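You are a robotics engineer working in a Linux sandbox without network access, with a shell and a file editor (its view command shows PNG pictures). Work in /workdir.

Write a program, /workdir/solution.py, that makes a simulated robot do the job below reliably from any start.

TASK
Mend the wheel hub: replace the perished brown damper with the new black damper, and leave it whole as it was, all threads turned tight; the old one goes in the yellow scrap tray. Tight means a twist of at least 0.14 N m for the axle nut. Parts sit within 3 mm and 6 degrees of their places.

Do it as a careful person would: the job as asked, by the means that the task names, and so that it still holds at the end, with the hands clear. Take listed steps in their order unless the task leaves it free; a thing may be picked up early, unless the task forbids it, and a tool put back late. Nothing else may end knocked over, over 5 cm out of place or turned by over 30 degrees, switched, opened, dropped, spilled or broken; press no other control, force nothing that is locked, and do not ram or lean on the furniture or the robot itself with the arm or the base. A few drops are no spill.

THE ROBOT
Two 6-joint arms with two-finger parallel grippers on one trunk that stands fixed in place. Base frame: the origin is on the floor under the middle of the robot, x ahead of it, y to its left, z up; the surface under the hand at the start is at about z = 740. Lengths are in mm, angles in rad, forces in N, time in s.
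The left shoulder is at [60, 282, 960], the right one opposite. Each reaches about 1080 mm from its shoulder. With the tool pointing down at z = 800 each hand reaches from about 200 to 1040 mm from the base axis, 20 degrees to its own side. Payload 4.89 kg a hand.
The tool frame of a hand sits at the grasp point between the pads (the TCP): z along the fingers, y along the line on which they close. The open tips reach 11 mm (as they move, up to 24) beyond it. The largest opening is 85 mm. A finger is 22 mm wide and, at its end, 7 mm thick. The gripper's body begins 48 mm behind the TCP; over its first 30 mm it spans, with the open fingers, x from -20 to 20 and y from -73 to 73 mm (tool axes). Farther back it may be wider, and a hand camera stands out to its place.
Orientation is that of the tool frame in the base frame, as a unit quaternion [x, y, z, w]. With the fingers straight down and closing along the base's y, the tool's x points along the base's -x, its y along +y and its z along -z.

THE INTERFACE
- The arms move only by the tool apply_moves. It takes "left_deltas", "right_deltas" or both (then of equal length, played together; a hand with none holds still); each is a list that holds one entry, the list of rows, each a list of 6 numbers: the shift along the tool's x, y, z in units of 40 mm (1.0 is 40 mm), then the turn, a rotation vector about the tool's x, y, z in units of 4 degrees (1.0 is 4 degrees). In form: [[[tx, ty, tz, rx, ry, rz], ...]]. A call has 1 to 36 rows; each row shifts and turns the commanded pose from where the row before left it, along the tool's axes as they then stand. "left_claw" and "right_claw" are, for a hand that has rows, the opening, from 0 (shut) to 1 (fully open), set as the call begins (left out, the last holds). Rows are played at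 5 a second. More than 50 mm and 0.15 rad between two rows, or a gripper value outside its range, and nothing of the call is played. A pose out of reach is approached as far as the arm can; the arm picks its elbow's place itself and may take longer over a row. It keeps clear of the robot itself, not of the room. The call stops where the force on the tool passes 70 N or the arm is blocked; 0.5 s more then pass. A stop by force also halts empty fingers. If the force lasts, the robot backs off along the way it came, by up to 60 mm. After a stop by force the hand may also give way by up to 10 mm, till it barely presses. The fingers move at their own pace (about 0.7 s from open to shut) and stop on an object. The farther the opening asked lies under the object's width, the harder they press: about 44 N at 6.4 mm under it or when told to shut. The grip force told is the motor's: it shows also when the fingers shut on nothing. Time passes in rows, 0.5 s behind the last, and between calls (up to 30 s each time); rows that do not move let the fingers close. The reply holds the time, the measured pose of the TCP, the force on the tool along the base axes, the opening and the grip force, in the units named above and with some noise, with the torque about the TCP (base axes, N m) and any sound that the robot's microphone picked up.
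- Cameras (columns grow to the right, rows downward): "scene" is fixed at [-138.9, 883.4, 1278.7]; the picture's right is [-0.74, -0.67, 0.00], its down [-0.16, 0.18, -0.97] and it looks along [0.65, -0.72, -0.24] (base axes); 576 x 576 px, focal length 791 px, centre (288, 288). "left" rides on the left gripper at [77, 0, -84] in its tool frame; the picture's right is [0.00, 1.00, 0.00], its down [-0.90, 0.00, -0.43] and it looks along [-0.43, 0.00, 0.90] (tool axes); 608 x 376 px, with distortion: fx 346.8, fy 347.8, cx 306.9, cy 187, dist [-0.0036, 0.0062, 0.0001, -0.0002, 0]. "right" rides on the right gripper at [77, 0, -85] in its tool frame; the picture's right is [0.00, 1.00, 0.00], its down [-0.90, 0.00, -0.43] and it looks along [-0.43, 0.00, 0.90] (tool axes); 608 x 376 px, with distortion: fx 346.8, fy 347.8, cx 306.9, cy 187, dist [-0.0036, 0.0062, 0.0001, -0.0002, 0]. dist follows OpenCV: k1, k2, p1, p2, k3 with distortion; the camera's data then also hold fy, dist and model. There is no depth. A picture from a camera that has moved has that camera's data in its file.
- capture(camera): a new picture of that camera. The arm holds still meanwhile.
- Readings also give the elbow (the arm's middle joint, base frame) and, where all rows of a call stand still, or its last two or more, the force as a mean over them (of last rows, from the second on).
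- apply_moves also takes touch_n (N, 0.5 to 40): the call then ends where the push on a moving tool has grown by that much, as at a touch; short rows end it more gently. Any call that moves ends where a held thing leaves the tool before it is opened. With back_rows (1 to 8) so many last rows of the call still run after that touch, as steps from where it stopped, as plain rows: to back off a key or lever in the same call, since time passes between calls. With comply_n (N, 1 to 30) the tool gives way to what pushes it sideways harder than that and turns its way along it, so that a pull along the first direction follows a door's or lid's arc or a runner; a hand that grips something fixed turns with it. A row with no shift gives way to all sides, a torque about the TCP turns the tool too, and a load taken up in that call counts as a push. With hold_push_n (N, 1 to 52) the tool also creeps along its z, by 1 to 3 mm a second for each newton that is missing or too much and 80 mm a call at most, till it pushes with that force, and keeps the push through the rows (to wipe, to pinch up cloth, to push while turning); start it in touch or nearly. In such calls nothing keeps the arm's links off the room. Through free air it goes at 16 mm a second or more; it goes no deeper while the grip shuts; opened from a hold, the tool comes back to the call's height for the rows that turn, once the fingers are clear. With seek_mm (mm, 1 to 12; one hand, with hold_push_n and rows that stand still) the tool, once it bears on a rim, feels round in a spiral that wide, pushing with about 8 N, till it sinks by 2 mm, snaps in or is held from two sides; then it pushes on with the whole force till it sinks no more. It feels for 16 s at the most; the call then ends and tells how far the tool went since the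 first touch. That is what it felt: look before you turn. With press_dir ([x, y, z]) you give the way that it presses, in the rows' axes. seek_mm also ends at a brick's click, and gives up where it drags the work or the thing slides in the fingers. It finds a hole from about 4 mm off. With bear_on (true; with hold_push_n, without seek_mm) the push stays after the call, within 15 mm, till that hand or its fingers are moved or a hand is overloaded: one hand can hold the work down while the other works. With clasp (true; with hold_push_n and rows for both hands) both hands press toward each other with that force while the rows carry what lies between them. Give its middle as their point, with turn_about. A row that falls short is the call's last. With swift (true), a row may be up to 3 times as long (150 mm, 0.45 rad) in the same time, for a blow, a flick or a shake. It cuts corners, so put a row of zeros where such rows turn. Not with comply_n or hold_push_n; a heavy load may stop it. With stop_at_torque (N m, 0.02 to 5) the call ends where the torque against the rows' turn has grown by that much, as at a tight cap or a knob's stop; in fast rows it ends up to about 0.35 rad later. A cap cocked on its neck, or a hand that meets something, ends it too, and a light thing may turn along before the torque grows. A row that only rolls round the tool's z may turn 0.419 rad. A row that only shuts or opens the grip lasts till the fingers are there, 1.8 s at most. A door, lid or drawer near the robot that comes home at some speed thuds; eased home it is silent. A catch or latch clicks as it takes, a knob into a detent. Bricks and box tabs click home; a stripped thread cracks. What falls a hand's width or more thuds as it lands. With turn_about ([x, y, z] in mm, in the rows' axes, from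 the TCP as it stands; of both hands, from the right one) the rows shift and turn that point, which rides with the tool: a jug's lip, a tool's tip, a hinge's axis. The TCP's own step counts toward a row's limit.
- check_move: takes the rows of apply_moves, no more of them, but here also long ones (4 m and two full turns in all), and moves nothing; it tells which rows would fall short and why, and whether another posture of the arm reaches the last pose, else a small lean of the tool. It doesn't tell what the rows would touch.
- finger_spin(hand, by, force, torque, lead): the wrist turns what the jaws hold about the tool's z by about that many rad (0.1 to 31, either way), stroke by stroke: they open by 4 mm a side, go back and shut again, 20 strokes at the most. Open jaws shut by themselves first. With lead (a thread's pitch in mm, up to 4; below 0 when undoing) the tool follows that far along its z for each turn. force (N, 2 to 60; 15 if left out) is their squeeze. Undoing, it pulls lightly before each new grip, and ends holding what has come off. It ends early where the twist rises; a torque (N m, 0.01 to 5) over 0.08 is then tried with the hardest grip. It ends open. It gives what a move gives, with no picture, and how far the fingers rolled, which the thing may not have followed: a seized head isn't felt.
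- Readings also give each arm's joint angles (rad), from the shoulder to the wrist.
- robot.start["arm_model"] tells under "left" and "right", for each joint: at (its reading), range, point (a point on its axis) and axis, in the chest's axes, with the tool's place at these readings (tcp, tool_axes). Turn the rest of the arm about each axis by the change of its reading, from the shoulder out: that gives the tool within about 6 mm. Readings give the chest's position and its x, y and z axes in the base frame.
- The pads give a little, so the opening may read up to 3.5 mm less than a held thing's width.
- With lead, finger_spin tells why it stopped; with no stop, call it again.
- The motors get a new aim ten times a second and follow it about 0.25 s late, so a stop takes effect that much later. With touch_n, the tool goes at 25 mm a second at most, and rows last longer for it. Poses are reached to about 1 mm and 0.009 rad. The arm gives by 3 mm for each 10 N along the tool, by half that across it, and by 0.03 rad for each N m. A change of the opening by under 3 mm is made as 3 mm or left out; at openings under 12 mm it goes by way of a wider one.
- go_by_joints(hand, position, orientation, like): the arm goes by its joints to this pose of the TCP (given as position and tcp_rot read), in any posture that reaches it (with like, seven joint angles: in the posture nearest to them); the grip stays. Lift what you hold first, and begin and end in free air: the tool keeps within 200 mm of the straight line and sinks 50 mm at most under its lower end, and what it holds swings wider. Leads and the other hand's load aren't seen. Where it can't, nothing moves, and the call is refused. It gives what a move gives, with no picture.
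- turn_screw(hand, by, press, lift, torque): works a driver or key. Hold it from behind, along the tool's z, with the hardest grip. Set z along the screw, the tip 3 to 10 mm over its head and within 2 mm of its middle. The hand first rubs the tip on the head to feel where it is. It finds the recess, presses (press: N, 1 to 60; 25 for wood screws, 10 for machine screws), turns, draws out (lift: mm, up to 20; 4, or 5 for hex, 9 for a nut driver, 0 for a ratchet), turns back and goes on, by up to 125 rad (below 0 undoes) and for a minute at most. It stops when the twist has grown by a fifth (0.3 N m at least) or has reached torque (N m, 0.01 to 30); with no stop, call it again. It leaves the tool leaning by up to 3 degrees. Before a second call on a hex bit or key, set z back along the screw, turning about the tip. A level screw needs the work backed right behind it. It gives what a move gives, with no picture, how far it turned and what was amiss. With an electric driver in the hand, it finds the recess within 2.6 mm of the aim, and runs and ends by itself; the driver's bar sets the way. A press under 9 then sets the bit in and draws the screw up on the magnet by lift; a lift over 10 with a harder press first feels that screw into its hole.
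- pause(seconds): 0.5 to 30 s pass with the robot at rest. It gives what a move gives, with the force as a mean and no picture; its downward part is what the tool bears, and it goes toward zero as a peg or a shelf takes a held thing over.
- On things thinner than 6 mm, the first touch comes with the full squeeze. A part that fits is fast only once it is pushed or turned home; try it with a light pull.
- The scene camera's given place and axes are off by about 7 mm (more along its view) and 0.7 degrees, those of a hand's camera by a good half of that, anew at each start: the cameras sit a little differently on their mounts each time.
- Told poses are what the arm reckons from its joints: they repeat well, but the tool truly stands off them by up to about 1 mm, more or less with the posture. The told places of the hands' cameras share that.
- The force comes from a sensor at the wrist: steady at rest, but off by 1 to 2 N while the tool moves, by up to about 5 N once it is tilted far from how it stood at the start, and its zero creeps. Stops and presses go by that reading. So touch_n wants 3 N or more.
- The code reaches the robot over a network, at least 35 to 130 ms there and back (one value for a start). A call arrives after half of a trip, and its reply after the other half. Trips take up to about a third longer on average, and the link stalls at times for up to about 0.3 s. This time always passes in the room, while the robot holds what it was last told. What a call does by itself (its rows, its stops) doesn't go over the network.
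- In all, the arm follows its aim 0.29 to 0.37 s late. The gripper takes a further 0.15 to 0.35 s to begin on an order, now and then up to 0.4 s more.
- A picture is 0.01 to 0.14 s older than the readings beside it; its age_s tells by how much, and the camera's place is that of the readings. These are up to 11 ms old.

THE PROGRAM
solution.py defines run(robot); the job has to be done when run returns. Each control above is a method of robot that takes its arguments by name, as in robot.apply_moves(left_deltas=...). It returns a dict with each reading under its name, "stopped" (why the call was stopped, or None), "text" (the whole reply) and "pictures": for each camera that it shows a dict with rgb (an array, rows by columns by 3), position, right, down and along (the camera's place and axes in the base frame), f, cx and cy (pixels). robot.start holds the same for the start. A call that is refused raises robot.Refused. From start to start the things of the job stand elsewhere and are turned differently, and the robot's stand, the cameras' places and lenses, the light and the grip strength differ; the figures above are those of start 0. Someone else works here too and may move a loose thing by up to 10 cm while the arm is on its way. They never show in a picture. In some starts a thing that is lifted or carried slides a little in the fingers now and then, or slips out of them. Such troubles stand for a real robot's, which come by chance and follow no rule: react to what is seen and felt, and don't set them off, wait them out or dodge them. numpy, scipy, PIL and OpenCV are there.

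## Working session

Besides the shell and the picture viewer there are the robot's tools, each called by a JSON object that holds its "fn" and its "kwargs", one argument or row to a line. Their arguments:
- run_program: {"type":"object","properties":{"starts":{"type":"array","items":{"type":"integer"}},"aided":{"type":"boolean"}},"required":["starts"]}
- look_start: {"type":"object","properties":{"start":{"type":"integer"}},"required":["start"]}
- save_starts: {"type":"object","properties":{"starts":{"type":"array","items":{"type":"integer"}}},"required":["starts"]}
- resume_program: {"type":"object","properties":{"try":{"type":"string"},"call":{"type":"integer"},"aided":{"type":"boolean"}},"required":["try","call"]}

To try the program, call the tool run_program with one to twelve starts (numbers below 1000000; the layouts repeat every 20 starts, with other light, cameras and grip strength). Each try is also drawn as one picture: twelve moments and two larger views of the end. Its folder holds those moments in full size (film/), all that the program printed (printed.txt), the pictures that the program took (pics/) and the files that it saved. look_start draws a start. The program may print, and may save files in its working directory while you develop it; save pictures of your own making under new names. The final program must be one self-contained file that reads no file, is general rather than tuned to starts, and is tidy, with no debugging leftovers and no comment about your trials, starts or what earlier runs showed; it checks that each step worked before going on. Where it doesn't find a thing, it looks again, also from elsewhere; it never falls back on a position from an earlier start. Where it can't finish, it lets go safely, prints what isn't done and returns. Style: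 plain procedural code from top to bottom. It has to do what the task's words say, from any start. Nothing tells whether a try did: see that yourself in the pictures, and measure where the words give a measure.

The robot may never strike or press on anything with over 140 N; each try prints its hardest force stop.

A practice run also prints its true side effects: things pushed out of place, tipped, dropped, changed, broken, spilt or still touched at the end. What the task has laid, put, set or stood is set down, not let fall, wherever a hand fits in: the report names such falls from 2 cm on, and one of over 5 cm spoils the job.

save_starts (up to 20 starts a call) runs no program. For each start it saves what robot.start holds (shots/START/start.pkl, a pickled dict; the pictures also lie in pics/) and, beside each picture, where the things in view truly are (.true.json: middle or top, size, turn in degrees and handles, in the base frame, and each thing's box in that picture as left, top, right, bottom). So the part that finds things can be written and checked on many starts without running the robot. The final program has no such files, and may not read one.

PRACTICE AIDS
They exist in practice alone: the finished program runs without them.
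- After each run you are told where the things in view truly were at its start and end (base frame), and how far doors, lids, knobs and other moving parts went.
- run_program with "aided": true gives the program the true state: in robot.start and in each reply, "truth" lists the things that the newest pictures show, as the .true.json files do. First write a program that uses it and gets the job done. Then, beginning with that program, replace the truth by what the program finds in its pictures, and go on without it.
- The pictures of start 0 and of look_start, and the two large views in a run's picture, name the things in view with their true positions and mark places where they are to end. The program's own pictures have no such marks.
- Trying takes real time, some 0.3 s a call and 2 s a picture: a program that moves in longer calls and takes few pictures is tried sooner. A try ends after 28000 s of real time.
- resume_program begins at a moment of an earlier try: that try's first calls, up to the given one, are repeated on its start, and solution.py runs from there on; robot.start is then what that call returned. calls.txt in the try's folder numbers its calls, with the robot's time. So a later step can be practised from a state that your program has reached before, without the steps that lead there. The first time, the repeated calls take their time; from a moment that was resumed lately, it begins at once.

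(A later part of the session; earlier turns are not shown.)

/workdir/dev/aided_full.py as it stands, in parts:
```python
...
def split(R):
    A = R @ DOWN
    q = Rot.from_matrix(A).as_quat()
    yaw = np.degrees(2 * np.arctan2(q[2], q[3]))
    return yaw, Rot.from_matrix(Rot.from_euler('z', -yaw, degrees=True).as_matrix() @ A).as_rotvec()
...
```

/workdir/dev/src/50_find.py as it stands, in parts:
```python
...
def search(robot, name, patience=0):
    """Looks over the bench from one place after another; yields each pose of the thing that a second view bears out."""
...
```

```bash
cd /workdir; cat > dev/tk.py <<'E'
import sys,re,numpy as np
# tk.py run t0 t1 : one short entry per close look / take / set-down, hub-relative
d,t0,t1=sys.argv[1],float(sys.argv[2]),float(sys.argv[3]); out=[]; last=None
num=lambda s:np.array([float(x) for x in re.findall(r'-?\d+\.?\d*',s)])
for l in open('/workdir/runs/%s/log.txt'%d):
    try: t=float(l.split()[0])
    except: continue
    if 'calibrate True' in l: h=num(l.split('[')[1])[:3]*[1,1,0]
    if not t0<=t<=t1: continue
    m=re.search(r'T\[.*?\] z\S+ y\S+ t\d+',l); T=''
    if m:
        v=num(m.group()); T='{%d,%d z%d t%d}'%(v[0]-h[0],v[1]-h[1],v[2],v[4])
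    rel=lambda s:'%d,%d,%d'%tuple(num(s)[:3]-h)
    s=None
    if 'PIC' in l: tag=l; continue
    if 'seen_at' in l and 'look_closely' in tag: s='\n%d#%s see %s %s t%d'%(t,tag.split()[2],re.search(r' (\d\.\d\d) ',l).group(1),rel(l.split('[')[1]),num(l.split(']')[1])[1]); tag='x'
    elif ' match' in l and tag=='x': s='per %s %s t%d'%(re.search(r' (\d\.\d\d) ',l).group(1),rel(l.split('[')[1]),num(l.split(']')[1])[1])
    elif re.search(r'take>(grip|aim|move)|let_go>grip',l) and ('grip' in l.split()[1] or 'stopped' in l or 'reach' in l):
        s='%s %s %s%s'%('drop' if 'let_go' in l else l.split()[1].split('take>')[1][:4],rel(l.split(' p[')[1]),' '.join(l.split(' p[')[1].split(']')[1].split()[:2]),'!'*('stopped' in l)+'R'*('reach' in l))
    elif 'limit' in l: s='LIMIT '+l.split()[1][-30:]
    elif 'left the tool' in l: s='SLIP '+rel(l.split(' p[')[1])
    if s:
        out.append(s+(T if T!=last else '')); last=T or last
print('==',d,'; '.join(out)[:int(sys.argv[4]) if len(sys.argv)>4 else 1500])
E
python3 dev/tk.py 020_start28 764 1250 1100; python3 dev/tk.py 020_start35 430 1370 900; python3 dev/tk.py 020_start39 1157 3000 900; python3 dev/tk.py 020_start44 666 970 700;  python3 dev/tk.py 020_start47 309 620 900; python3 dev/tk.py 020_start47 1190 1700 700
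```

```text
== 020_start28 
776#123 see 0.43 -10,58,840 t0{-10,59 z841 t0}; per 0.46 -5,62,840 t19; 
783#125 see 0.45 -11,58,840 t0; per 0.50 -3,61,839 t24; aim> -6,60,870 y15 w33.4!; grip -6,60,872 y15 w21.7; drop -169,40,861 y90 w33.4{-159,-27 z736 t90}; 
813#126 see 0.00 -182,16,740 t0; 
823#129 see 0.38 -169,-27,750 t90; move -212,-35,829 y10 w34.6R; aim> -212,-35,829 y10 w34.6R; aim> -212,-35,829 y10 w34.6R; aim> -212,-35,829 y10 w34.6R; 
838#130 see 0.34 -145,-23,750 t90; grip -154,-25,771 y11 w17.9{-159,-26 z736 t90}; drop -166,36,947 y78 w34.6{-215,-1 z18 t148}; 
875#131 see 0.00 -182,8,740 t0{231,-669 z0 t0}; 
925#144 see 0.07 132,-83,750 t90; 
940#147 see 0.12 -114,607,750 t90; per 0.45 -118,606,747 t69; aim> -125,603,782 y21 w33.8!; 
952#148 see 0.11 -125,605,750 t90; 
962#151 see 0.11 -136,602,750 t90; 
1025#171 see 0.38 -9,-672,750 t90; per 0.50 -8,-668,763 t95; move -42,-642,956 y6 w34.6R; aim> -42,-642,956 y6 w34.6R; aim> -42,-642,956 y6 w34.6R; aim> -42,-642,956 y6 w34.6R; 
1040#172 see 0.28 6,-681,750 t90; per 0.42 -4,-675,768 t98; grip -2,-654,785 y75 w19.4; LIMIT rial>bring>put_down>carry>mo
== 020_start35 
489#86 see 0.08 137,312,750 t90{-4,61 z841 t180}; 
498#88 see 0.12 -114,607,750 t90; per 0.45 -115,607,755 t70; 
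511#90 see 0.12 -120,601,750 t90; per 0.24 -118,597,763 t96; 
521#93 see 0.11 -135,602,750 t90; 
529#95 see 0.12 -114,607,750 t90; per 0.44 -117,606,747 t70; aim> -141,598,774 y19 w34.0!; grip -142,597,776 y19 w9.5; grip -142,597,776 y20 w34.0; 
549#96 see 0.13 -125,597,750 t90; per 0.14 -127,597,754 t87; 
621#121 see 0.09 -91,591,750 t90; 
631#123 see 0.09 -91,591,750 t90; 
647#127 see 0.07 135,310,750 t90; 
668#133 see 0.05 131,-83,750 t90; 
703#143 see 0.54 9,-672,750 t90; per 0.58 9,-669,755 t91; aim> -10,-660,782 y13 w34.0!; grip -10,-658,782 y13 w22.5; SLIP -41,-646,801; 
779#161 see 0.09 135,311,750 t90; 
813#170 see 0.08 -111,609,750 t90; 
828#173 see 0.07 136,310,750 t90; 
849#178 see 0.05 131,-83,750 t90; 
879#187 see 0.28 -68,-650,750 t90; per 0.34 -68,-652,749 t80
== 020_start39 
1171#188 see 0.30 -72,149,750 t90{-14,68 z841 t180}; 
1216#199 see 0.05 130,-144,750 t90; 
1233#203 see 0.08 -136,615,750 t90; 
1296#219 see 0.16 -56,589,750 t90; per 0.36 -52,593,763 t96; 
1308#221 see 0.17 -44,598,750 t90; per 0.25 -42,594,767 t93; 
1321#224 see 0.10 -57,591,750 t90; 
1418#250 see 0.16 -56,588,750 t90; per 0.38 -55,592,751 t98; aim> -62,598,776 y-42 w33.8!; 
1439#251 see 0.12 -50,584,750 t90; per 0.38 -57,582,760 t103; aim> -55,573,780 y-64 w34.6!; grip -55,573,782 y-64 w0.0; grip -55,573,782 y-64 w33.8; 
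1479#258 see 0.17 -112,570,750 t90; per 0.16 -104,570,766 t91; 
1560#282 see 0.08 -105,585,750 t90; 
1578#287 see 0.31 -72,149,750 t90; 
1589#289 see 0.06 122,248,750 t90; 
1612#295 see 0.16 36,-10,851 t90; per 0.18 39,-10,853 t98; 
1625#297 see 0.16 -8,37,851 t90; per 0.21 -7,29,865 t76; 
1639#300 see 0.08 128,-142,750 t90; 
1696#317 see 0.00 -13,7,873 t0; 
1715#323
== 020_start44 
679#95 see 0.27 -4,5,873 t0{-13,62 z841 t0}; 
713#105 see 0.09 -135,602,750 t90; 
775#122 see 0.21 -98,566,750 t90; per 0.22 -98,566,750 t89; 
788#125 see 0.20 -98,567,750 t90; per 0.20 -95,570,767 t89; 
860#147 see 0.16 -97,567,750 t90; per 0.18 -95,571,767 t88; 
871#150 see 0.09 -114,632,750 t90; 
900#160 see 0.12 9,-40,851 t90; per 0.13 3,-38,868 t90; 
943#174 see 0.52 0,0,861 t0{0,0 z861 t0}; grip 0,0,885 y-0 w42.0; drop 29,222,764 y0 w54.0{28,222 z740 t0}; 
960#175 see 0.70 29,222,740 t0; 
965#176 see 0.71 29,221,740 t0
== 020_start47 
323#39 see 0.51 -7,31,840 t0{-8,30 z841 t180}; per 0.55 -7,32,842 t7; 
334#41 see 0.53 -7,31,840 t0; per 0.52 -7,31,840 t3; aim> 13,-18,904 y121 w31.9!; 
354#42 see 0.52 -8,30,840 t0; per 0.53 -8,30,842 t3; aim> -26,3,905 y58 w33.2!; 
374#43 see 0.51 -7,31,840 t0; per 0.54 -8,31,841 t2; aim> -13,39,874 y-60 w31.3!; 
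395#44 see 0.51 -7,31,840 t0; per 0.54 -8,30,841 t2; aim> -10,35,879 y118 w31.3!; 
411#45 see 0.51 -7,30,840 t0; per 0.54 -7,31,841 t2; move -12,16,920 y-120 w32.3!; 
424#46 see 0.52 -7,31,840 t0; per 0.54 -8,30,841 t2; aim> -7,31,917 y-31 w33.6!; 
442#47 see 0.51 -7,31,840 t0; per 0.55 -7,32,841 t7; aim> 8,-12,897 y122 w31.5!; 
457#48 see 0.51 -7,31,840 t0; per 0.54 -7,32,842 t7; aim> -7,32,917 y149 w34.4!; 
471#49 see 0.51 -7,31,840 t0; per 0.53 -7,31,841 t2; aim> -7,33,883 y60 w31.9!; 
489#50 see 0.51 -7,30,840 t0; per 0.54 -7,30,841 t2; aim> 17,17,893 y-31 w38.4!; 
508#5
== 020_start47 
1202#172 see 0.58 -3,-1,861 t0{8,70 z841 t0}; grip 0,0,885 y1 w11.5{7,70 z841 t0}; grip 0,0,885 y1 w54.4; 
1211#173 see 0.57 -3,-1,861 t0; grip 0,0,885 y-44 w11.1; grip 0,0,885 y-44 w53.5; 
1283#191 see 0.21 28,29,852 t180; per 0.24 23,27,864 t169; 
1328#204 see 0.58 -3,0,861 t0; grip 0,0,885 y46 w11.1; grip 0,0,885 y46 w54.0; 
1402#224 see 0.22 28,29,852 t180; per 0.25 24,28,861 t169; 
1444#237 see 0.57 -3,0,861 t0; grip 0,0,885 y-90 w11.5; grip 0,0,885 y-90 w54.4; 
1522#256 see 0.02 18,80,768 t90; 
1568#269 see 0.54 -3,0,861 t0; grip 0,0,885 y91 w11.5; grip 0,0,885 y91 w54.4; 
1685#298 see 0.19 28,-31,852 t180; per 0.23 28,-31,851 t170; 
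1695#301 see 0.19 28,-31,852 t180; per 0.23 28,-31,
```

```bash
cd /workdir/dev; wc -l src/*.py; cat src/10_head.py src/20_models.py
```

```text
  108 src/10_head.py
  157 src/20_models.py
  231 src/30_camera.py
   93 src/40_motion.py
  168 src/50_find.py
  417 src/60_handle.py
   70 src/70_job.py
 1244 total
"""Mends the wheel hub with the left arm: strips it, swaps the brown damper for the black one, rebuilds it.

Lengths are in mm and angles in degrees. A pose is a pair: a place and a matrix of axes."""
import cv2
import numpy as np
from scipy.spatial.transform import Rotation

# Heights of the bench and of the hub's faces, and the axle's thread.
BENCH = 740.0
TRAY_FLOOR, PLATE, HUB_FACE, SPROCKET = BENCH + 4, BENCH + 8, BENCH + 78, BENCH + 100.5
THREAD_START, AXLE_TOP = BENCH + 162.5, BENCH + 170
TRAVEL, OVERVIEW = BENCH + 220, BENCH + 320
LEAD = 1.25
POCKET_RADIUS = 38.0
LEAFLET = 100.0         # how far behind the axle the leaflet begins to slope up
TWIST = 0.22            # N m, safely over what counts as tight
SURE = 0.38             # the agreement with a picture from which a thing counts as seen

# For each thing: its colour, its size seen from above, its height, the turn after which it looks the same,
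# its width in the grip, how far over its foot the finger tips go, and the height of its foot in the hub.
THINGS = {
    'nut': dict(colour='grey', size=21, height=9.6, repeat=60, width=19, bite=1.5, seat=BENCH + 154.7),
    'washer': dict(colour='yellow', size=30, height=3.7, repeat=0, width=30, bite=0.6, seat=BENCH + 151),
    'spacer': dict(colour='grey', size=22, height=18, repeat=0, width=22, bite=2.3, seat=BENCH + 133),
    'cover': dict(colour='black', size=42, height=12, repeat=0, width=42, bite=1.8, seat=BENCH + 121),
    'carrier': dict(colour='grey', size=152, height=50, repeat=90, width=42, bite=34.3, seat=BENCH + 71),
    'old damper': dict(colour='brown', size=44, height=26, repeat=360, width=50, bite=17.8, seat=BENCH + 62),
    'new damper': dict(colour='black', size=44, height=26, repeat=360, width=50, bite=17.8, seat=BENCH + 62),
    'tray': dict(colour='yellow', size=140, height=35, repeat=180),
}

# The parts on the axle from the top down, each with the place beside the hub near which it is laid.
STACK = {'nut': (-45, 165), 'washer': (20, 165), 'spacer': (-45, 222), 'cover': (30, 224), 'carrier': (-10, 320)}
KEYED = ('carrier', 'old damper', 'new damper')     # these go in only when rightly turned

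# How a fallen thing may lie other than upright, as turns about z, x and y, and the things that have no upper side.
DAMPER_FACES = [(0, 0, 90), (0, 0, 180), (0, 0, 270), (-22, -90, 0), (22, 90, 0)]
TOPPLED = {'nut': [(0, 0, 90)], 'spacer': [(0, 0, 90)], 'cover': [(0, 0, 90), (0, 0, 180)],
           'old damper': DAMPER_FACES, 'new damper': DAMPER_FACES}
REVERSIBLE = ('nut', 'washer', 'spacer')
LOOK_ALIKES = {'nut': 'spacer', 'spacer': 'nut', 'cover': 'new damper', 'new damper': 'cover'}
PITCH_RANGE = (-50, 59)     # how far the hand can pitch close to the bench; its camera rises as the angle grows

# Colours as log(red / green) and log(green / blue), less those of the bench.
HUES = {'green': (0, 0), 'blue': (-0.1, -0.42), 'grey': (0.19, -0.14), 'brown': (0.31, 0.0), 'yellow': (0.35, 0.55),
        'red': (0.9, -0.05)}
OPPONENT = np.array([[0.33, 0.33, 0.33], [1.2, -1.2, 0], [0.4, 0.4, -0.8]], np.float32).T

UP = np.array([0.0, 0.0, 1.0])
DOWN = np.diag([-1.0, 1.0, -1.0])
ARM_AXIS = np.array([60.0, 420.0])

now = {}                # the robot's newest readings
mount = np.zeros(6)     # how far the left camera sits off its told place and axes
known = {}              # the pose in which the hub and each thing were last seen or left
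mounted = set()         # the things that sit in the hub
fallen = set()          # the things that have slipped out of the fingers, and may lie any way up
missing = set()         # the things that have to be searched for
letdowns = []           # the places at which a lost thing seemed to lie but did not


# ---------------------------------------------------------------- geometry

def turn_by(degrees):
    return Rotation.from_rotvec(np.radians(degrees)).as_matrix()


def turn_of(axes):
    return np.degrees(Rotation.from_matrix(axes).as_rotvec())


def wrap(angle, period=360):
    return (angle + period / 2) % period - period / 2


def yaw_of(axes):
    """How far the axes are turned about the vertical."""
    return np.degrees(np.arctan2(axes[1, 0] - axes[0, 1], axes[0, 0] + axes[1, 1]))


def tilt_of(axes):
    return np.degrees(np.arccos(np.clip(axes[2, 2], -1, 1)))


def at_height(place, z):
    return np.array([place[0], place[1], z], float)


def apart(a, b):
    """The level distance between places."""
    return np.linalg.norm(np.asarray(a)[..., :2] - np.asarray(b)[..., :2], axis=-1)


def grid(middle, reach, step):
    """A level square of places around the middle."""
    line = np.arange(-reach, reach + 1, step)
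    return middle + np.stack(np.meshgrid(line, line, [0.0], indexing='ij'), -1)[:, :, 0]


def tool(hand='left'):
    return np.array(now[hand + '_position'], float), Rotation.from_quat(now[hand + '_tcp_rot']).as_matrix()


def tip(opening):
    """How far the finger tips reach beyond the TCP."""
    return 11 + 57.15 * (np.sqrt(1 - (opening / 114.3 - 0.103) ** 2) - 0.767)


# ---------------------------------------------------------------- shapes of the things

def ring(radius, corners=32, middle=(0, 0), phase=0):
    angles = np.radians(phase + np.arange(corners) * 360 / corners)
    return np.array(middle[:2]) + radius * np.c_[np.cos(angles), np.sin(angles)]


def rim(outline, z, step=1.5):
    """Points along a level outline, each with the edge's direction."""
    points = []
    for a, b in zip(outline, np.roll(outline, -1, 0)):
        length = np.linalg.norm(b - a)
        count = max(1, round(length / step))
        points += [[*(a + (b - a) * (i + 0.5) / count), z, *((b - a) / length), 0] for i in range(count)]
    return np.array(points)


def uprights(corners, foot, top):
    """Points up the upright edges at these corners, each with the edge's direction."""
    return np.reshape([[x, y, z, *UP] for x, y in corners for z in np.arange(foot + 1, top, 1.5)], (-1, 6))


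def shape(edges, solids, face, walls=()):
    """A thing's edges, convex solids, points that show its colour, and the solids whose sides stand out.

    Its origin is the middle of its foot."""
    return dict(edges=np.vstack(edges), solids=solids, face=np.vstack(face)[:, :3], walls=walls)


def make_shapes():
    hexagon = ring(11.05, 6, phase=30)
    teeth = np.vstack([np.array([[68.5, -3.2], [76.5, -1.7], [76.5, 1.7], [68.5, 3.2]]) @ turn_by(UP * angle)[:2, :2].T
                       for angle in range(0, 360, 10)])
    foot, body, top = ([(np.array([[-x, slot], [x, slot], [x, long], [-x, short]]) * [1, side])[::side]
                        for side in (1, -1)]
                       for x, slot, short, long in
                       ((10.8, 4.5, 15.8, 25), (11.8, 4.4, 16, 25.6), (11.2, 6.1, 15.4, 25)))
    web = np.array([[-11, -5], [11, -5], [11, 5], [-11, 5]])
    blocks = [(outline, 3, 23) for outline in body]
    damper = shape([rim(np.vstack([foot[0][2:], foot[1][:2]]), 0), rim(web, 5)] + [rim(outline, 26) for outline in top]
                   + [rim(outline, 23, 6) for outline in body],
                   blocks + [(outline, 0, 26) for outline in top] + [(web * [1, 3], 0, 3), (web, 0, 5)],
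                   [rim(ring(5, 12, (1, y)), 20) for y in (-12, 12)], blocks)
    border = ring(12, 32, phase=5.6)
    border = border + np.sign(border) * [53, 43]
    shapes = {
        'plate': shape([rim(ring(90.2 * 2 ** 0.5, 4, phase=45), 6.3, 4)],
                       [(ring(79), 20, 101), (ring(22), 100, 170)], [rim(ring(115, 4, phase=45), 6, 8)]),
        'nut': shape([rim(hexagon, 9.6, 1), rim(hexagon, 0, 2), rim(ring(6.1), 9.6), uprights(hexagon, 0, 9.6)],
                     [(hexagon, 0, 9.6)], [rim(ring(8), 6)]),
        'washer': shape([rim(ring(15, 64), 3.4), rim(ring(15), 0.3, 3), rim(ring(6.3), 3.4)],
                        [(ring(15), 0.3, 3.4)], [rim(ring(12), 3.7)]),
        'spacer': shape([rim(ring(10.8, 48), 17.4), rim(ring(11, 24), 0.6, 3), rim(ring(6.4), 17.4)],
                        [(ring(11), 0.6, 17.4)], [rim(ring(8.5), 14)], [(ring(11), 0.6, 17.4)]),
        'cover': shape([rim(ring(21, 64), 0), rim(ring(21), 8.5, 4), rim(ring(17.9, 64), 12), rim(ring(6.3), 12),
                        rim(ring(6.3), 0)],
                       [(ring(21), 0, 8.5), (ring(17.9), 8.5, 12)], [rim(ring(12), 8)], [(ring(21), 0, 8.5)]),
        'carrier': shape([rim(teeth, 29.5, 3), rim(ring(17.2, 48), 50), rim(ring(20.5, 48), 49)]
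                         + [rim(ring(8.2, 40, middle), 29.5) for middle in ring(52, 4)],
                         [(ring(21), 29, 49)], [rim(ring(33), 29, 8), rim(ring(64), 29, 12)]),
        'old damper': damper,
        'new damper': damper,
        'tray': shape([rim(border, 35, 3), rim(border * 0.95, 0, 3)], [(border * 0.95, 0, 35)],
                      [rim(border * 0.93, 35, 8)]),
    }
    rise = {name: THINGS[name]['seat'] - BENCH for name in STACK}
    shapes['stack'] = shape([shapes[name]['edges'] + [0, 0, rise[name], 0, 0, 0]
                             for name in ('carrier', 'cover', 'washer')],
                            [(outline, z0 + rise[name], z1 + rise[name])
                             for name in STACK for outline, z0, z1 in shapes[name]['solids']], [rim(ring(13), 155)])
    return shapes


SHAPES = make_shapes()


def hub_steps():
    """The hub as it now stands: round steps, each with its radius and the height of its top."""
    steps = [(70, BENCH + 68), (62, HUB_FACE), (6.5, AXLE_TOP)]
    return steps + ([(76, SPROCKET - 2.5), (21, SPROCKET + 18.5)] if 'carrier' in mounted else [])


def bolts():
    """The places of the bolt heads in the corners of the hub's plate, and on the sprocket while it sits on the hub."""
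    circles = [('hub', 107, PLATE)] + [('carrier', 46, SPROCKET)] * ('carrier' in mounted)
    return [at_height(place, z) for name, radius, z in circles
            for place in ring(radius, 4, known[name][0], 45 + yaw_of(known[name][1]))]


def pockets():
    """The poses of the four dampers in the hub."""
    hub, axes = known['hub']
    turns = [turn_by(UP * angle) @ axes for angle in range(0, 360, 90)]
    return [(at_height(hub, THINGS['old damper']['seat']) + POCKET_RADIUS * each[:, 0], each) for each in turns]


def post(radius, middle, foot, top):
    """The corners of an upright cylinder."""
    return np.array([[x, y, z] for x, y in ring(radius, 24, middle) for z in (foot, top)])


def in_leaflet(points):
    """Which points lie in or under the leaflet that slopes up behind the hub, or near the wall behind that."""
    x, y, z = np.moveaxis(points - known['hub'][0], -1, 0)
    return (x - z > LEAFLET) & (y > -230) | (x > 2.5 * LEAFLET)


def home(name):
    """The pose of the thing when it sits in the hub."""
    place, axes = known['pocket' if 'damper' in name and 'pocket' in known else 'hub']
    return at_height(place, THINGS[name].get('seat', BENCH)), axes


def inside(name, place, half):
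    """Whether the place lies within a rectangle that is centred on the named thing and turned like it."""
    return name in known and bool(np.all(np.abs((place - known[name][0]) @ known[name][1])[:2] < half))


def levels(name, place):
    """The heights at which the thing can rest at this place."""
    if name == 'tray':
        return [BENCH]
    seat, distance = THINGS[name]['seat'], apart(place, known['hub'][0])
    if distance < 72 and apart(place, home(name)[0]) < 8:
        return {'nut': [seat, (seat + THREAD_START) / 2, THREAD_START], 'carrier': [seat, seat + 8, seat + 17],
                'old damper': [seat, seat + 8, HUB_FACE], 'new damper': [seat, seat + 8, HUB_FACE]}.get(name, [seat])
    if distance < 72:
        return [SPROCKET] if 'carrier' in mounted else [HUB_FACE, HUB_FACE + 10]
    if inside('tray', place, (62, 52)):
        return [TRAY_FLOOR]
    return [PLATE] if inside('hub', place, (90, 90)) else [BENCH]


def middle_of(name, pose):
    return pose[0] + pose[1][:, 2] * THINGS[name]['height'] / 2


def lowest(name, pose):
    """The height of the thing's lowest point."""
    return pose[0][2] + min((SHAPES[name]['edges'][:, :3] @ pose[1][2]).min(), 0)


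def lying(name, axes, place):
    """The pose in which the thing, turned like this, has its middle over the place and rests on it."""
    z = place[2] - lowest(name, (np.zeros(3), axes))
    return at_height(place - axes[:, 2] * THINGS[name]['height'] / 2, z), axes


def resting_poses(name, place):
    """Every way in which the thing may lie at this place."""
    ways = [turn_by(UP * yaw) for yaw in range(0, max(THINGS[name]['repeat'], 1), 2 if name == 'carrier' else 10)]
    if name in fallen and apart(place, known['hub'][0]) > 8:
        ways += [turn_by(UP * yaw) @ Rotation.from_euler('zxy', way, degrees=True).as_matrix()
                 for way in TOPPLED.get(name, []) for yaw in range(0, 360, 10)]
    return [lying(name, axes, at_height(place, z)) for z in levels(name, place) for axes in ways]
```

```bash
cd /workdir/dev; cat src/30_camera.py src/40_motion.py
```

```text
# ---------------------------------------------------------------- pictures

def camera(pic, offset=None):
    """The pose of a picture's camera, corrected for how it sits on its mount."""
    axes = np.array([pic['right'], pic['down'], pic['along']], float).T
    offset = mount if offset is None else offset
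    return np.array(pic['position']) + axes @ offset[:3], axes @ turn_by(offset[3:])


def project(pic, points, offset=None):
    place, axes = camera(pic, offset)
    q = (points - place) @ axes
    depth = np.maximum(q[..., 2], 1.0)
    x, y = np.clip(q[..., 0] / depth, -2, 2), np.clip(q[..., 1] / depth, -2, 2)
    k1, k2, p1, p2, k3 = pic['dist']
    r2 = x * x + y * y
    gain = 1 + r2 * (k1 + r2 * (k2 + r2 * k3))
    u = x * gain + 2 * p1 * x * y + p2 * (r2 + 2 * x * x)
    v = y * gain + 2 * p2 * x * y + p1 * (r2 + 2 * y * y)
    return np.stack([pic['f'] * u + pic['cx'], pic['fy'] * v + pic['cy']], -1)


def sample(image, uv):
    """The image's values at any array of pixel places; zero outside the image."""
    flat = uv.reshape(-1, 2).astype(np.float32)
    block = np.resize(flat, (len(flat) // 512 + 1, 512, 2))
    values = cv2.remap(image, block, None, cv2.INTER_LINEAR)
    return values.reshape((-1,) + image.shape[2:])[:len(flat)].reshape(uv.shape[:-1] + image.shape[2:])


def shows(pic, layer, points):
    """A layer of the picture at places in the room."""
    return sample(pic[layer], project(pic, points))


def clear_of(pic, bodies, margin=0):
    """A mask of the pixels that none of the convex bodies covers, each given by points."""
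    mask = np.ones(np.shape(pic['rgb'])[:2], np.float32)
    for points in bodies:
        cv2.fillConvexPoly(mask, cv2.convexHull(project(pic, points).round().astype(np.int32)), 0)
    return cv2.erode(mask, np.ones((2 * margin + 1,) * 2))


def fingers():
    """The hand's own fingers, as boxes."""
    tcp, axes = tool()
    half, end = now['left_gripper_width'] / 2, tip(now['left_gripper_width'])
    margin = 0.7 if mount.any() else 5.0
    boxes = ((11, half, half + 8, end - 38, end), (11, half, half + 14, end - 42, end - 7),
             (20, half + 4, 72, -60, end - 38))
    return [tcp + np.array([[a, side * b, c] for a in (-x - margin, x + margin) for b in (y0 - margin, y1 + margin)
                            for c in (z0, z1 + margin)]) @ axes.T for side in (-1, 1) for x, y0, y1, z0, z1 in boxes]


def known_bodies():
    """The grey and black parts whose places are known, and the body of the hub."""
    if 'hub' not in known:
        return [], []
    hub = known['hub'][0]
    poses = [(name, known[name]) for name in THINGS.keys() & known.keys() - fallen - missing
             if THINGS[name]['colour'] in ('grey', 'black') and (name != 'carrier' or name not in mounted)]
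    if 'pocket' in known and 'carrier' not in mounted:
        poses += [('new damper', pose) for pose in pockets()]
    parts = [place + SHAPES[name]['edges'][:, :3] @ axes.T for name, (place, axes) in poses]
    parts += [post(7, bolt, bolt[2], bolt[2] + 5) for bolt in bolts()] + [post(6, hub, SPROCKET, AXLE_TOP)]
    return parts, [post(radius + 2, hub, PLATE, top) for radius, top in hub_steps()]


def prepare(pic):
    """Adds layers to a picture: what the fingers leave free, a mask for each colour, and the run of its edges.

    'open' is what no known part covers; 'stray' is the grey that nothing known accounts for."""
    pic = dict(pic, image=cv2.GaussianBlur(np.asarray(pic['rgb'], np.float32), (0, 0), 0.7))
    seen = pic['seen'] = np.pad(clear_of(pic, fingers())[3:-3, 3:-3], 3)
    logs = np.log(cv2.GaussianBlur(pic['image'], (0, 0), 0.8) + 6)
    hue = logs[..., :2] - logs[..., 1:]
    bench = (hue[..., 1] - hue[..., 0] > 0.24) & (hue[..., 0] < 0.08) & (hue[..., 1] < 0.5)
    bench_hue, light = np.array([-0.12, 0.24]), np.log(110)
    if bench.mean() > 0.03:
        bench_hue, light = np.median(hue[bench], 0), np.median(logs[bench, 1])
    nearest = np.argmin([((hue - bench_hue - value) ** 2).sum(-1) for value in HUES.values()], 0)
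    for index, colour in enumerate(HUES):
        pic[colour] = (nearest == index) * seen
    pic['bare'] = pic['green'] + pic['blue']
    pic['black'] = pic['grey'] * (logs[..., 1] < light - 0.35)
    parts, hub = known_bodies()
    pic['open'] = clear_of(pic, parts, 2)
    pic['stray'] = pic['grey'] * pic['open'] * clear_of(pic, hub, 2)
    channels = np.log(pic['image'] + 15) @ OPPONENT
    du, dv = cv2.Scharr(channels, -1, 1, 0) / 32, cv2.Scharr(channels, -1, 0, 1) / 32
    run_of_edges = cv2.GaussianBlur(np.dstack([(du * du - dv * dv).sum(-1), (2 * du * dv).sum(-1)]), (0, 0), 0.8)
    strength = np.linalg.norm(run_of_edges, axis=-1)
    around = cv2.GaussianBlur(strength, (0, 0), 3)
    pic['edges'] = run_of_edges * (seen / (strength + 0.3 * around + 0.025 ** 2))[..., None]
    return pic


def unexplained(pic, name):
    """The layer with the thing's colour, less what is known to have that colour too."""
    return pic['stray' if THINGS[name]['colour'] in ('grey', 'black') else THINGS[name]['colour']]


def hidden(points, eye, solids):
    """Which points lie behind one of the convex upright solids, seen from the eye."""
    out = np.zeros(len(points), bool)
    for outline, z0, z1 in solids:
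        side = np.roll(outline, -1, 0) - outline
        normals = np.c_[side[:, 1], -side[:, 0], np.zeros(len(side))] / np.linalg.norm(side, axis=1)[:, None]
        bounds = np.r_[(normals[:, :2] * outline).sum(1), z1, -z0] - 0.15
        normals = np.r_[normals, [UP, -UP]]
        rate = (eye - points) @ normals.T + 1e-9
        t = (bounds - points @ normals.T) / rate
        out |= np.where(rate < 0, t, 0).max(1) < np.where(rate > 0, t, 1).min(1)
    return out


def outline_in(pic, model, place, axes, offset=None):
    """The model's edge points that face the camera, with their pixels and their normals in the picture."""
    eye = camera(pic, offset)[0]
    own_eye = (eye - place) @ axes
    edges = [model['edges']]
    for outline, z0, z1 in model['walls']:
        side = np.roll(outline, -1, 0) - outline
        facing = ((own_eye[:2] - outline) * side[:, ::-1]) @ [1, -1] > 0
        edges.append(uprights(outline[facing != np.roll(facing, 1)], z0, z1))
    edges = np.vstack(edges)
    keep = ~hidden(edges[:, :3], own_eye, model['solids'])
    if 'hub' in known:
        steps = [(ring(radius, 16, known['hub'][0]), BENCH + 20, top) for radius, top in hub_steps()]
        keep &= ~hidden(place + edges[:, :3] @ axes.T, eye, steps)
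    points, tangents = edges[keep, :3], edges[keep, 3:]
    uv = project(pic, place + points @ axes.T, offset)
    along = project(pic, place + (points + 0.2 * tangents) @ axes.T, offset) - uv
    return points, uv, along[:, ::-1] * [1, -1] / (np.linalg.norm(along, axis=1)[:, None] + 1e-9)


def nearest_edges(pic, uv, normal, reach):
    """For each point, how far along its normal the best edge of the picture lies, and how clear it is."""
    steps = np.arange(-reach - 1.5, reach + 1.6, 0.5)
    line = uv[:, None] + steps[:, None] * normal[:, None]
    profile = sample(pic['image'], line)
    profile = profile / (profile.mean((1, 2), keepdims=True) + 15)
    change = np.linalg.norm((profile[:, 4:] - profile[:, :-4]) @ OPPONENT, axis=2)
    free = sample(pic['seen'], line) > 0.99
    change *= free[:, 4:] & free[:, :-4]
    a, b, c = change[:, :-2], change[:, 1:-1], change[:, 2:]
    steps = steps[3:-3]
    merit = np.sqrt(b) * ((b >= a) & (b >= c) & (a > 0) & (c > 0)) * np.exp(-0.5 * (steps / reach) ** 2)
    best = np.arange(len(uv)), merit.argmax(1)
    a, b, c = a[best], b[best], c[best]
    shift = steps[best[1]] + 0.25 * np.clip((c - a) / (2 * b - a - c + 1e-6), -1, 1)
    return shift, np.clip((b - 0.03) / 0.1, 0, 1) * (merit[best] > 0)


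def fit(views, posed, spread, reaches, start=None):
    """Changes a few values until the edges of each view's model lie on those of its picture.

    posed(values) gives the models' place, their axes and the camera's offset; spread tells how far from zero
    each value is likely to lie. Returns the values and the share of the edges that were met."""
    spread = np.array(spread, float)
    values, share = np.zeros(len(spread)) if start is None else start.copy(), 0.0
    for reach in reaches:
        slopes, gaps, met = [np.diag(1 / spread)], [-values / spread], []
        nudged = [posed(values + 0.01 * unit) for unit in np.eye(len(values))]
        for pic, model in views:
            points, uv, normal = outline_in(pic, model, *posed(values))
            shift, clear = nearest_edges(pic, uv, normal, reach)
            weight = np.sqrt(clear) / (1 + (3 * shift / reach) ** 2)
            slope = np.array([((project(pic, p + points @ a.T, o) - uv) * normal).sum(1) for p, a, o in nudged])
            slopes.append(100 * slope.T * weight[:, None])
            gaps.append(shift * weight)
            met.extend((clear * (np.abs(shift) < 1.2))[sample(pic['seen'], uv) > 0.99])
        values += np.linalg.lstsq(np.vstack(slopes), np.concatenate(gaps), rcond=None)[0]
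        share = sum(met) / max(len(met), 20)
    return values, share


def agreement(pic, name, place, axes, shifts):
    """How well the picture bears out the thing in this pose, from 0 to 1, for each shift of it in pixels.

    Its colour and its edges have to show. A lost thing also has to be none of the known ones and to stand out from
    what is around it, and it needs more proof where it is toppled or lies grey on grey."""
    model, colour = SHAPES[name], THINGS[name]['colour']
    toppled, low = tilt_of(axes) > 45, lowest(name, (place, axes)) < BENCH + 40
    lost = name in fallen | missing and (toppled or apart(place, home(name)[0]) > 8)
    face = place + model['face'] @ axes.T
    face = project(pic, face[face[:, 2] > np.quantile(face[:, 2], 0.75 * toppled) - 0.5]) + shifts[:, None]
    coloured = sample(pic[colour], face)
    if lost:
        coloured *= sample(unexplained(pic, name) if low else pic['open'], face)
    scores = np.clip(0.3 + coloured.sum(1) / (sample(pic['seen'], face).sum(1) + 1), 0, 1)
    worth = scores > (0.6 if lost else 0)
    uv, normal = outline_in(pic, model, place, axes)[1:] if worth.any() else ((), ())
    if len(uv) < 10:
        return 0 * scores
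    wanted = np.c_[normal[:, 0] ** 2 - normal[:, 1] ** 2, 2 * normal[:, 0] * normal[:, 1]]
    edges = uv + shifts[worth, None]
    count = np.maximum(sample(pic['seen'], edges).sum(1), max(0.7 * len(uv), 0.3 * len(model['edges'])))
    scores[worth] *= sample(pic['edges'], edges).reshape(len(edges), -1) @ wanted.ravel() / count
    if lost and low:
        outward = normal * np.sign(((uv - uv.mean(0)) * normal).sum(1))[:, None]
        outermost = (uv * outward).sum(1) > (outward @ uv.T).max(1) - 1.5
        around = sample(unexplained(pic, name), (edges + 4 * outward)[:, outermost])
        scores[worth] *= np.clip(1.2 - 2.5 * around.sum(1) / (outermost.sum() + 1), 0, 1)
    elif lost and colour == 'grey':
        scores *= 0.7
    if toppled:
        scores *= 0.73 if name == 'cover' else 0.85
    return scores * worth


def match(pic, name, poses, reach, spread=(3, 3, 0.01, 0.01, 0.01, 5)):
    """The best pose of the thing within a level reach of any of the poses, after its agreement with the picture.

    spread tells how far the last fit may shift and turn it."""
    tried = []
    for place, axes in poses:
        middle = middle_of(name, (place, axes))
        step = 2.2 * np.linalg.norm(middle - camera(pic)[0]) / pic['f']
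        moves = grid(np.zeros(3), step * (reach // step), step).reshape(-1, 3)
        scores = agreement(pic, name, place, axes, project(pic, middle + moves) - project(pic, middle))
        tried.append((scores.max(), place + moves[scores.argmax()], axes))
    results = []
    for _, place, axes in sorted(tried, key=lambda entry: -entry[0])[:3 + len(poses) // 40]:
        values, _ = fit([(pic, SHAPES[name])], lambda v: (place + v[:3], turn_by(v[3:]) @ axes, None),
                        spread, (6, 5, 4, 3, 2, 2))
        pose = place + values[:3], turn_by(values[3:]) @ axes
        results.append((agreement(pic, name, *pose, np.zeros((1, 2)))[0], pose))
    return max(results, key=lambda entry: entry[0])


# ---------------------------------------------------------------- moving the hand

def pointing(yaw, pitch=0.0):
    """The tool's axes with the fingers down, pitched about the line on which they close, then turned."""
    return turn_by(UP * yaw) @ turn_by([0, pitch, 0]) @ DOWN


def wrist_angle(place, axes):
    """Where the left wrist's last joint stands, within its range of 170 each way, at this pose of the tool."""
    x, y = place[:2] - ARM_AXIS
    return wrap(yaw_of(axes @ DOWN) + np.degrees(np.arctan2(-y, x) - np.arcsin(134 / max(np.hypot(x, y), 150))))


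def leaning(place):
    """The outward lean that the tool needs to reach a far place; none for a near one."""
    out = at_height(place[:2] - ARM_AXIS, 0)
    angle = np.degrees(np.arcsin(np.clip((np.linalg.norm(out) - 890) / 242, 0, 0.7)))
    return turn_by(angle * np.cross(out, UP) / np.linalg.norm(out))


def play(robot, rows, opening=None, hand='left', **options):
    """Plays the rows; tells whether they all ran."""
    if opening is not None:
        options[hand + '_claw'] = float(min(opening / 85, 1))
    rows = np.array(rows, float).tolist()
    for first in range(0, len(rows), 36):
        now.update(robot.apply_moves(**{hand + '_deltas': [rows[first:first + 36]]}, **options))
        if now['stopped']:
            return False
    return True


def grip(robot, opening):
    play(robot, np.zeros((1, 6)), opening)


def holding(width):
    return now['left_finger_force'] > 8 and abs(now['left_gripper_width'] - width) < 5


def shift(robot, way, step=45, hand='left', **options):
    count = max(int(np.ceil(np.linalg.norm(way) / step)), 1)
    return play(robot, [[*(way @ tool(hand)[1] / count / 40), 0, 0, 0]] * count, hand=hand, **options)


def roll(robot, angle, step=22, **options):
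    """Turns the hand about its fingers, anticlockwise as seen from above."""
    count = max(int(np.ceil(abs(angle) / step)), 1)
    return play(robot, [[0, 0, 0, 0, 0, -angle / count / 4]] * count, **options)


def move(robot, place, axes, step=45, **options):
    """Moves the tool straight to a pose, turning it the way round that its wrist allows."""
    start, before = tool()
    yaws = yaw_of(before @ DOWN), yaw_of(axes @ DOWN)
    tilts = [turn_of(turn_by(-UP * yaw) @ each @ DOWN) for yaw, each in zip(yaws, (before, axes))]
    by_wrist = wrist_angle(place, axes) - wrist_angle(start, before)
    swing = by_wrist + wrap(yaws[1] - yaws[0] - by_wrist)
    turn = abs(swing) + np.linalg.norm(tilts[1] - tilts[0])
    count = int(np.ceil(max(np.linalg.norm(place - start) / step, turn / 8, 1)))
    rows = []
    for part in np.arange(1, count + 1) / count:
        after = turn_by(UP * (yaws[0] + swing * part)) @ turn_by(tilts[0] + (tilts[1] - tilts[0]) * part) @ DOWN
        rows.append([*((place - start) @ before / count / 40), *(turn_of(before.T @ after) / 4)])
        before = after
    return play(robot, rows, **options)


def aim(robot, place, axes, **options):
    """Moves the tool to a pose and trims what it misses it by."""
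    for _ in range(3):
        if not move(robot, place, axes, 20, **options) or apart(tool()[0], place) < 0.6:
            return


def rise(robot, height, step=45):
    return tool()[0][2] > height - 2 or shift(robot, UP * (height - tool()[0][2]), step)


def is_at(place, axes):
    return np.linalg.norm(tool()[0] - place) < 1.5 and np.linalg.norm(turn_of(tool()[1].T @ axes)) < 1.5


def travel(robot, place, axes, opening):
    """Takes the empty hand to a pose, over everything unless it is nearly there; tells whether it got there."""
    start, before = tool()
    if np.linalg.norm(((place - start) @ before)[:2]) > 20 or np.linalg.norm(turn_of(before.T @ axes)) > 20:
        if not (rise(robot, TRAVEL) and move(robot, at_height(place, max(place[2], TRAVEL)), axes, opening=opening)):
            return False
    ready = is_at(place, axes) and abs(now['left_gripper_width'] - opening) < 3
    return ready or move(robot, place, axes, opening=opening)
```

```bash
cd /workdir/dev; cat src/50_find.py
```

```text
# ---------------------------------------------------------------- finding things

def picture(robot):
    return prepare(robot.capture(camera='left')['pictures']['left'])


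def overview(robot, place, height=OVERVIEW):
    """A picture from high over the place, or from as near to it as the arm reaches with ease."""
    farthest = known['hub'][0][0] + LEAFLET if 'hub' in known else np.inf
    out = np.array([min(place[0] + 30, farthest), place[1]]) - ARM_AXIS
    out *= np.clip(np.linalg.norm(out), 330, 775) / np.linalg.norm(out)
    opening = None if now['left_finger_force'] > 8 else 85
    rise(robot, min(height, OVERVIEW))
    move(robot, at_height(ARM_AXIS + out, height), pointing(0, 15), opening=opening)
    return picture(robot)


def hub_in(pic):
    """Where a grey sprocket most likely stands over a red plate of the hub's size, after how sure that is."""
    places = grid(at_height(camera(pic)[0], 0), 480, 4)
    radius = apart(grid(np.zeros(3), 160, 4), (0, 0))
    corners, beyond, disc = (radius > 80) & (radius < 120), (radius > 135) & (radius < 160), radius < 66
    red = cv2.filter2D(shows(pic, 'red', places + UP * PLATE), -1, corners / corners.sum() - beyond / beyond.sum())
    grey = cv2.filter2D(shows(pic, 'grey', places + UP * SPROCKET), -1, disc / disc.sum())
    score = red * grey ** 3
    return score.max(), at_height(places.reshape(-1, 3)[score.argmax()], BENCH)


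def calibrate(pics, place, axes):
    """Fits the hub's pose and the camera's seat on its mount to views from several sides; tells whether all agree."""
    def posed(values):
        return at_height(place[:2] + values[:2], BENCH), turn_by(UP * values[2]) @ axes, values[3:]

    place = at_height(place, THINGS['carrier']['seat'])
    poses = [(place + UP * height, axes) for height in range(-15, 16, 5)]
    gaps = [match(pic, 'carrier', poses, 24, (5, 5, 5, 0.01, 0.01, 2))[1][0] - place for pic in pics]
    slopes = [np.c_[np.diag([1, 1, 0]), -camera(pic)[1], np.zeros((3, 3))] for pic in pics]
    values = np.linalg.lstsq(np.vstack(slopes), np.concatenate(gaps), rcond=None)[0]
    views = [[(pic, SHAPES['plate']), (pic, SHAPES['stack'])] for pic in pics]
    spread = (8, 8, 5, 4, 4, 4, 0.3, 0.3, 0.3)
    values, _ = fit(sum(views, []), posed, spread, (6, 5, 5, 4, 4, 3, 3, 2, 2), values)
    if min(fit(view, posed, spread, (2,), values)[1] for view in views) < 0.55:
        return False
    mount[:] = values[3:]
    known['hub'] = posed(values)[:2]
    return True


def find_hub(robot):
    """Looks for the hub from high up, then measures it from above and from both sides."""
    for over in ((570, 160), (420, 300), (780, 20), (620, 430), (500, -120), (600, 120)):
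        score, place = hub_in(overview(robot, over, BENCH + 490))
        if score < 0.04:
            continue
        pics = [overview(robot, place, BENCH + 370)]
        place = at_height(hub_in(pics[0])[1], THINGS['carrier']['seat'])
        score, (place, axes) = match(pics[0], 'carrier', [(place, turn_by(UP * yaw)) for yaw in range(-44, 46, 2)],
                                     24, (5, 5, 5, 0.01, 0.01, 5))
        if score < 0.7 * SURE:
            continue
        for ahead, height, yaw, pitch in ((27, 12, 0, 24), (0, 0, 85, 0), (0, 0, -85, 0), (0, -10, 0, 0)):
            move(robot, at_height(place + [ahead, 0, 0], TRAVEL + height), pointing(yaw, pitch))
            pics.append(picture(robot))
        if calibrate(pics, place, axes):
            mounted.update(STACK)
            known.update({name: home(name) for name in STACK})
            return
    raise RuntimeError('the hub was not found')


def find_pocket(robot):
    """Picks out, in the open hub, the pocket that holds the brown damper."""
    for offset, yaw, pitch in ((27, 0, 24), (0, 60, 0), (0, -60, 0)):
        travel(robot, at_height(known['hub'][0] + [offset, 0, 0], TRAVEL), pointing(yaw, pitch), 85)
        pic = picture(robot)
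        scores = [match(pic, 'old damper', [pocket], 0)[0] for pocket in pockets()]
        if max(scores) > max(0.3, 1.5 * sorted(scores)[-2]):
            known['pocket'] = known['old damper'] = pockets()[int(np.argmax(scores))]
            mounted.add('old damper')
            return
    raise RuntimeError('no brown damper was seen in the hub')


def free_spot(robot, name, first=(-170, 30)):
    """A place on the bare bench with room for the thing and the fingers, by choice at this offset from the hub."""
    room = max(THINGS[name]['size'] / 2, THINGS[name]['width'] / 2 + 22)
    for offset in (first, (-170, 0), (-120, -180), (-40, -340)):
        wish = known['hub'][0] + at_height(offset, 0)
        places = grid(wish, 180, 3)
        bare = cv2.medianBlur((shows(overview(robot, wish), 'green', places) > 0.5).astype(np.uint8), 3)
        clear = 3 * cv2.distanceTransform(np.pad(bare, 1), cv2.DIST_L2, 5)[1:-1, 1:-1]
        clear *= apart(places, known['hub'][0]) > 122 + room
        merit = 10 * np.minimum(clear, room) - apart(places, wish)
        if clear.flat[merit.argmax()] > 0.85 * room:
            return places.reshape(-1, 3)[merit.argmax()]
    raise RuntimeError('there is no free place for the ' + name)


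def seen_at(pic, name, place, reach):
    """The thing's pose within reach of the place, after how sure it is."""
    return match(pic, name, resting_poses(name, place), reach)


def patches(pic, name):
    """The places down on the bench at which a wide picture shows a patch of the thing's colour and size."""
    hub, thing = known['hub'][0], THINGS[name]
    places = grid(at_height(camera(pic)[0] + [60, 0, 0], BENCH + 0.7 * thing['height']), 420, 3)
    mask = sample(unexplained(pic, name), project(pic, places))
    spots = cv2.GaussianBlur(mask, (0, 0), thing['size'] / 12) - cv2.GaussianBlur(mask, (0, 0), thing['size'] / 3)
    near = (apart(places, hub) < 300) & (places[..., 0] > hub[0] - 200) & (name in fallen)
    spots *= near | (cv2.GaussianBlur(shows(pic, 'bare', places), (0, 0), 8 + thing['size'] / 6) > 0.2)
    spots *= ~in_leaflet(places + UP * 20) & (apart(places, ARM_AXIS) < 1080)
    spots *= (apart(places, hub) > 74) & (apart(places, hub) < 700)
    peaks = (spots > 0.15) & (spots == cv2.dilate(spots, np.ones((thing['size'] // 3,) * 2)))
    return places[peaks][np.argsort(-spots[peaks])[:8]]


def doubts(place):
    """How often a thing has been sought in vain at this place."""
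    return sum(apart(place, other) < 16 for other in letdowns)


def sightings(pic, name, patience):
    """The places at which a wide picture may show the thing, the likeliest first.

    The hub's own holes and teeth look like small parts, so a faint likeness counts there only with some patience."""
    hub = known['hub'][0]
    found = [seen_at(pic, name, place, 8 + THINGS[name]['size'] / 5) for place in patches(pic, name)]
    if name in fallen and apart(camera(pic)[0], hub) < 150:
        found += [seen_at(pic, name, home(name)[0], 0)]
        on_top = [seen_at(pic, name, at_height(place, BENCH), 17) for place in ring(44, 8, hub, 22)]
        found += [(score, pose) for score, pose in on_top if score > SURE or patience]
    likely = []
    for score, pose in sorted(found, key=lambda entry: -entry[0]):
        place = middle_of(name, pose)
        if score > 0.6 * SURE and doubts(place) <= patience and all(apart(place, other) > 15 for other in likely):
            likely.append(place)
    return likely[:3]


def search(robot, name, patience=0):
    """Looks over the bench from one place after another; yields each pose of the thing that a second view bears out."""
    hub = known['hub'][0]
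    offsets = ((-70, -170), (-40, 200), (-170, 0), (60, -300), (-170, -330), (-150, 330), (40, 20), (-40, -480),
               (-40, 500))
    places = [hub + at_height(offset, 0) for offset in offsets]
    if name in known:
        places = sorted([known[name][0]] + places, key=lambda place: apart(place, known[name][0]))
    for over in places:
        pic = overview(robot, over)
        for place in sightings(pic, name, patience):
            aside = turn_by(UP * 70 * patience) @ [0, 60 if place[1] > hub[1] else -60, 0]
            score, pose = seen_at(overview(robot, place + aside), name, place, 6 + THINGS[name]['size'] / 6)
            if score > SURE * (0.6 if name in fallen else 0.85):
                yield pose
                letdowns.append(place)


def find(robot, name):
    missing.add(name)
    for patience in (0, 1):
        for pose in search(robot, name, patience):
            known[name] = pose
            missing.discard(name)
            return
    raise RuntimeError('the ' + name + ' was not found')
```

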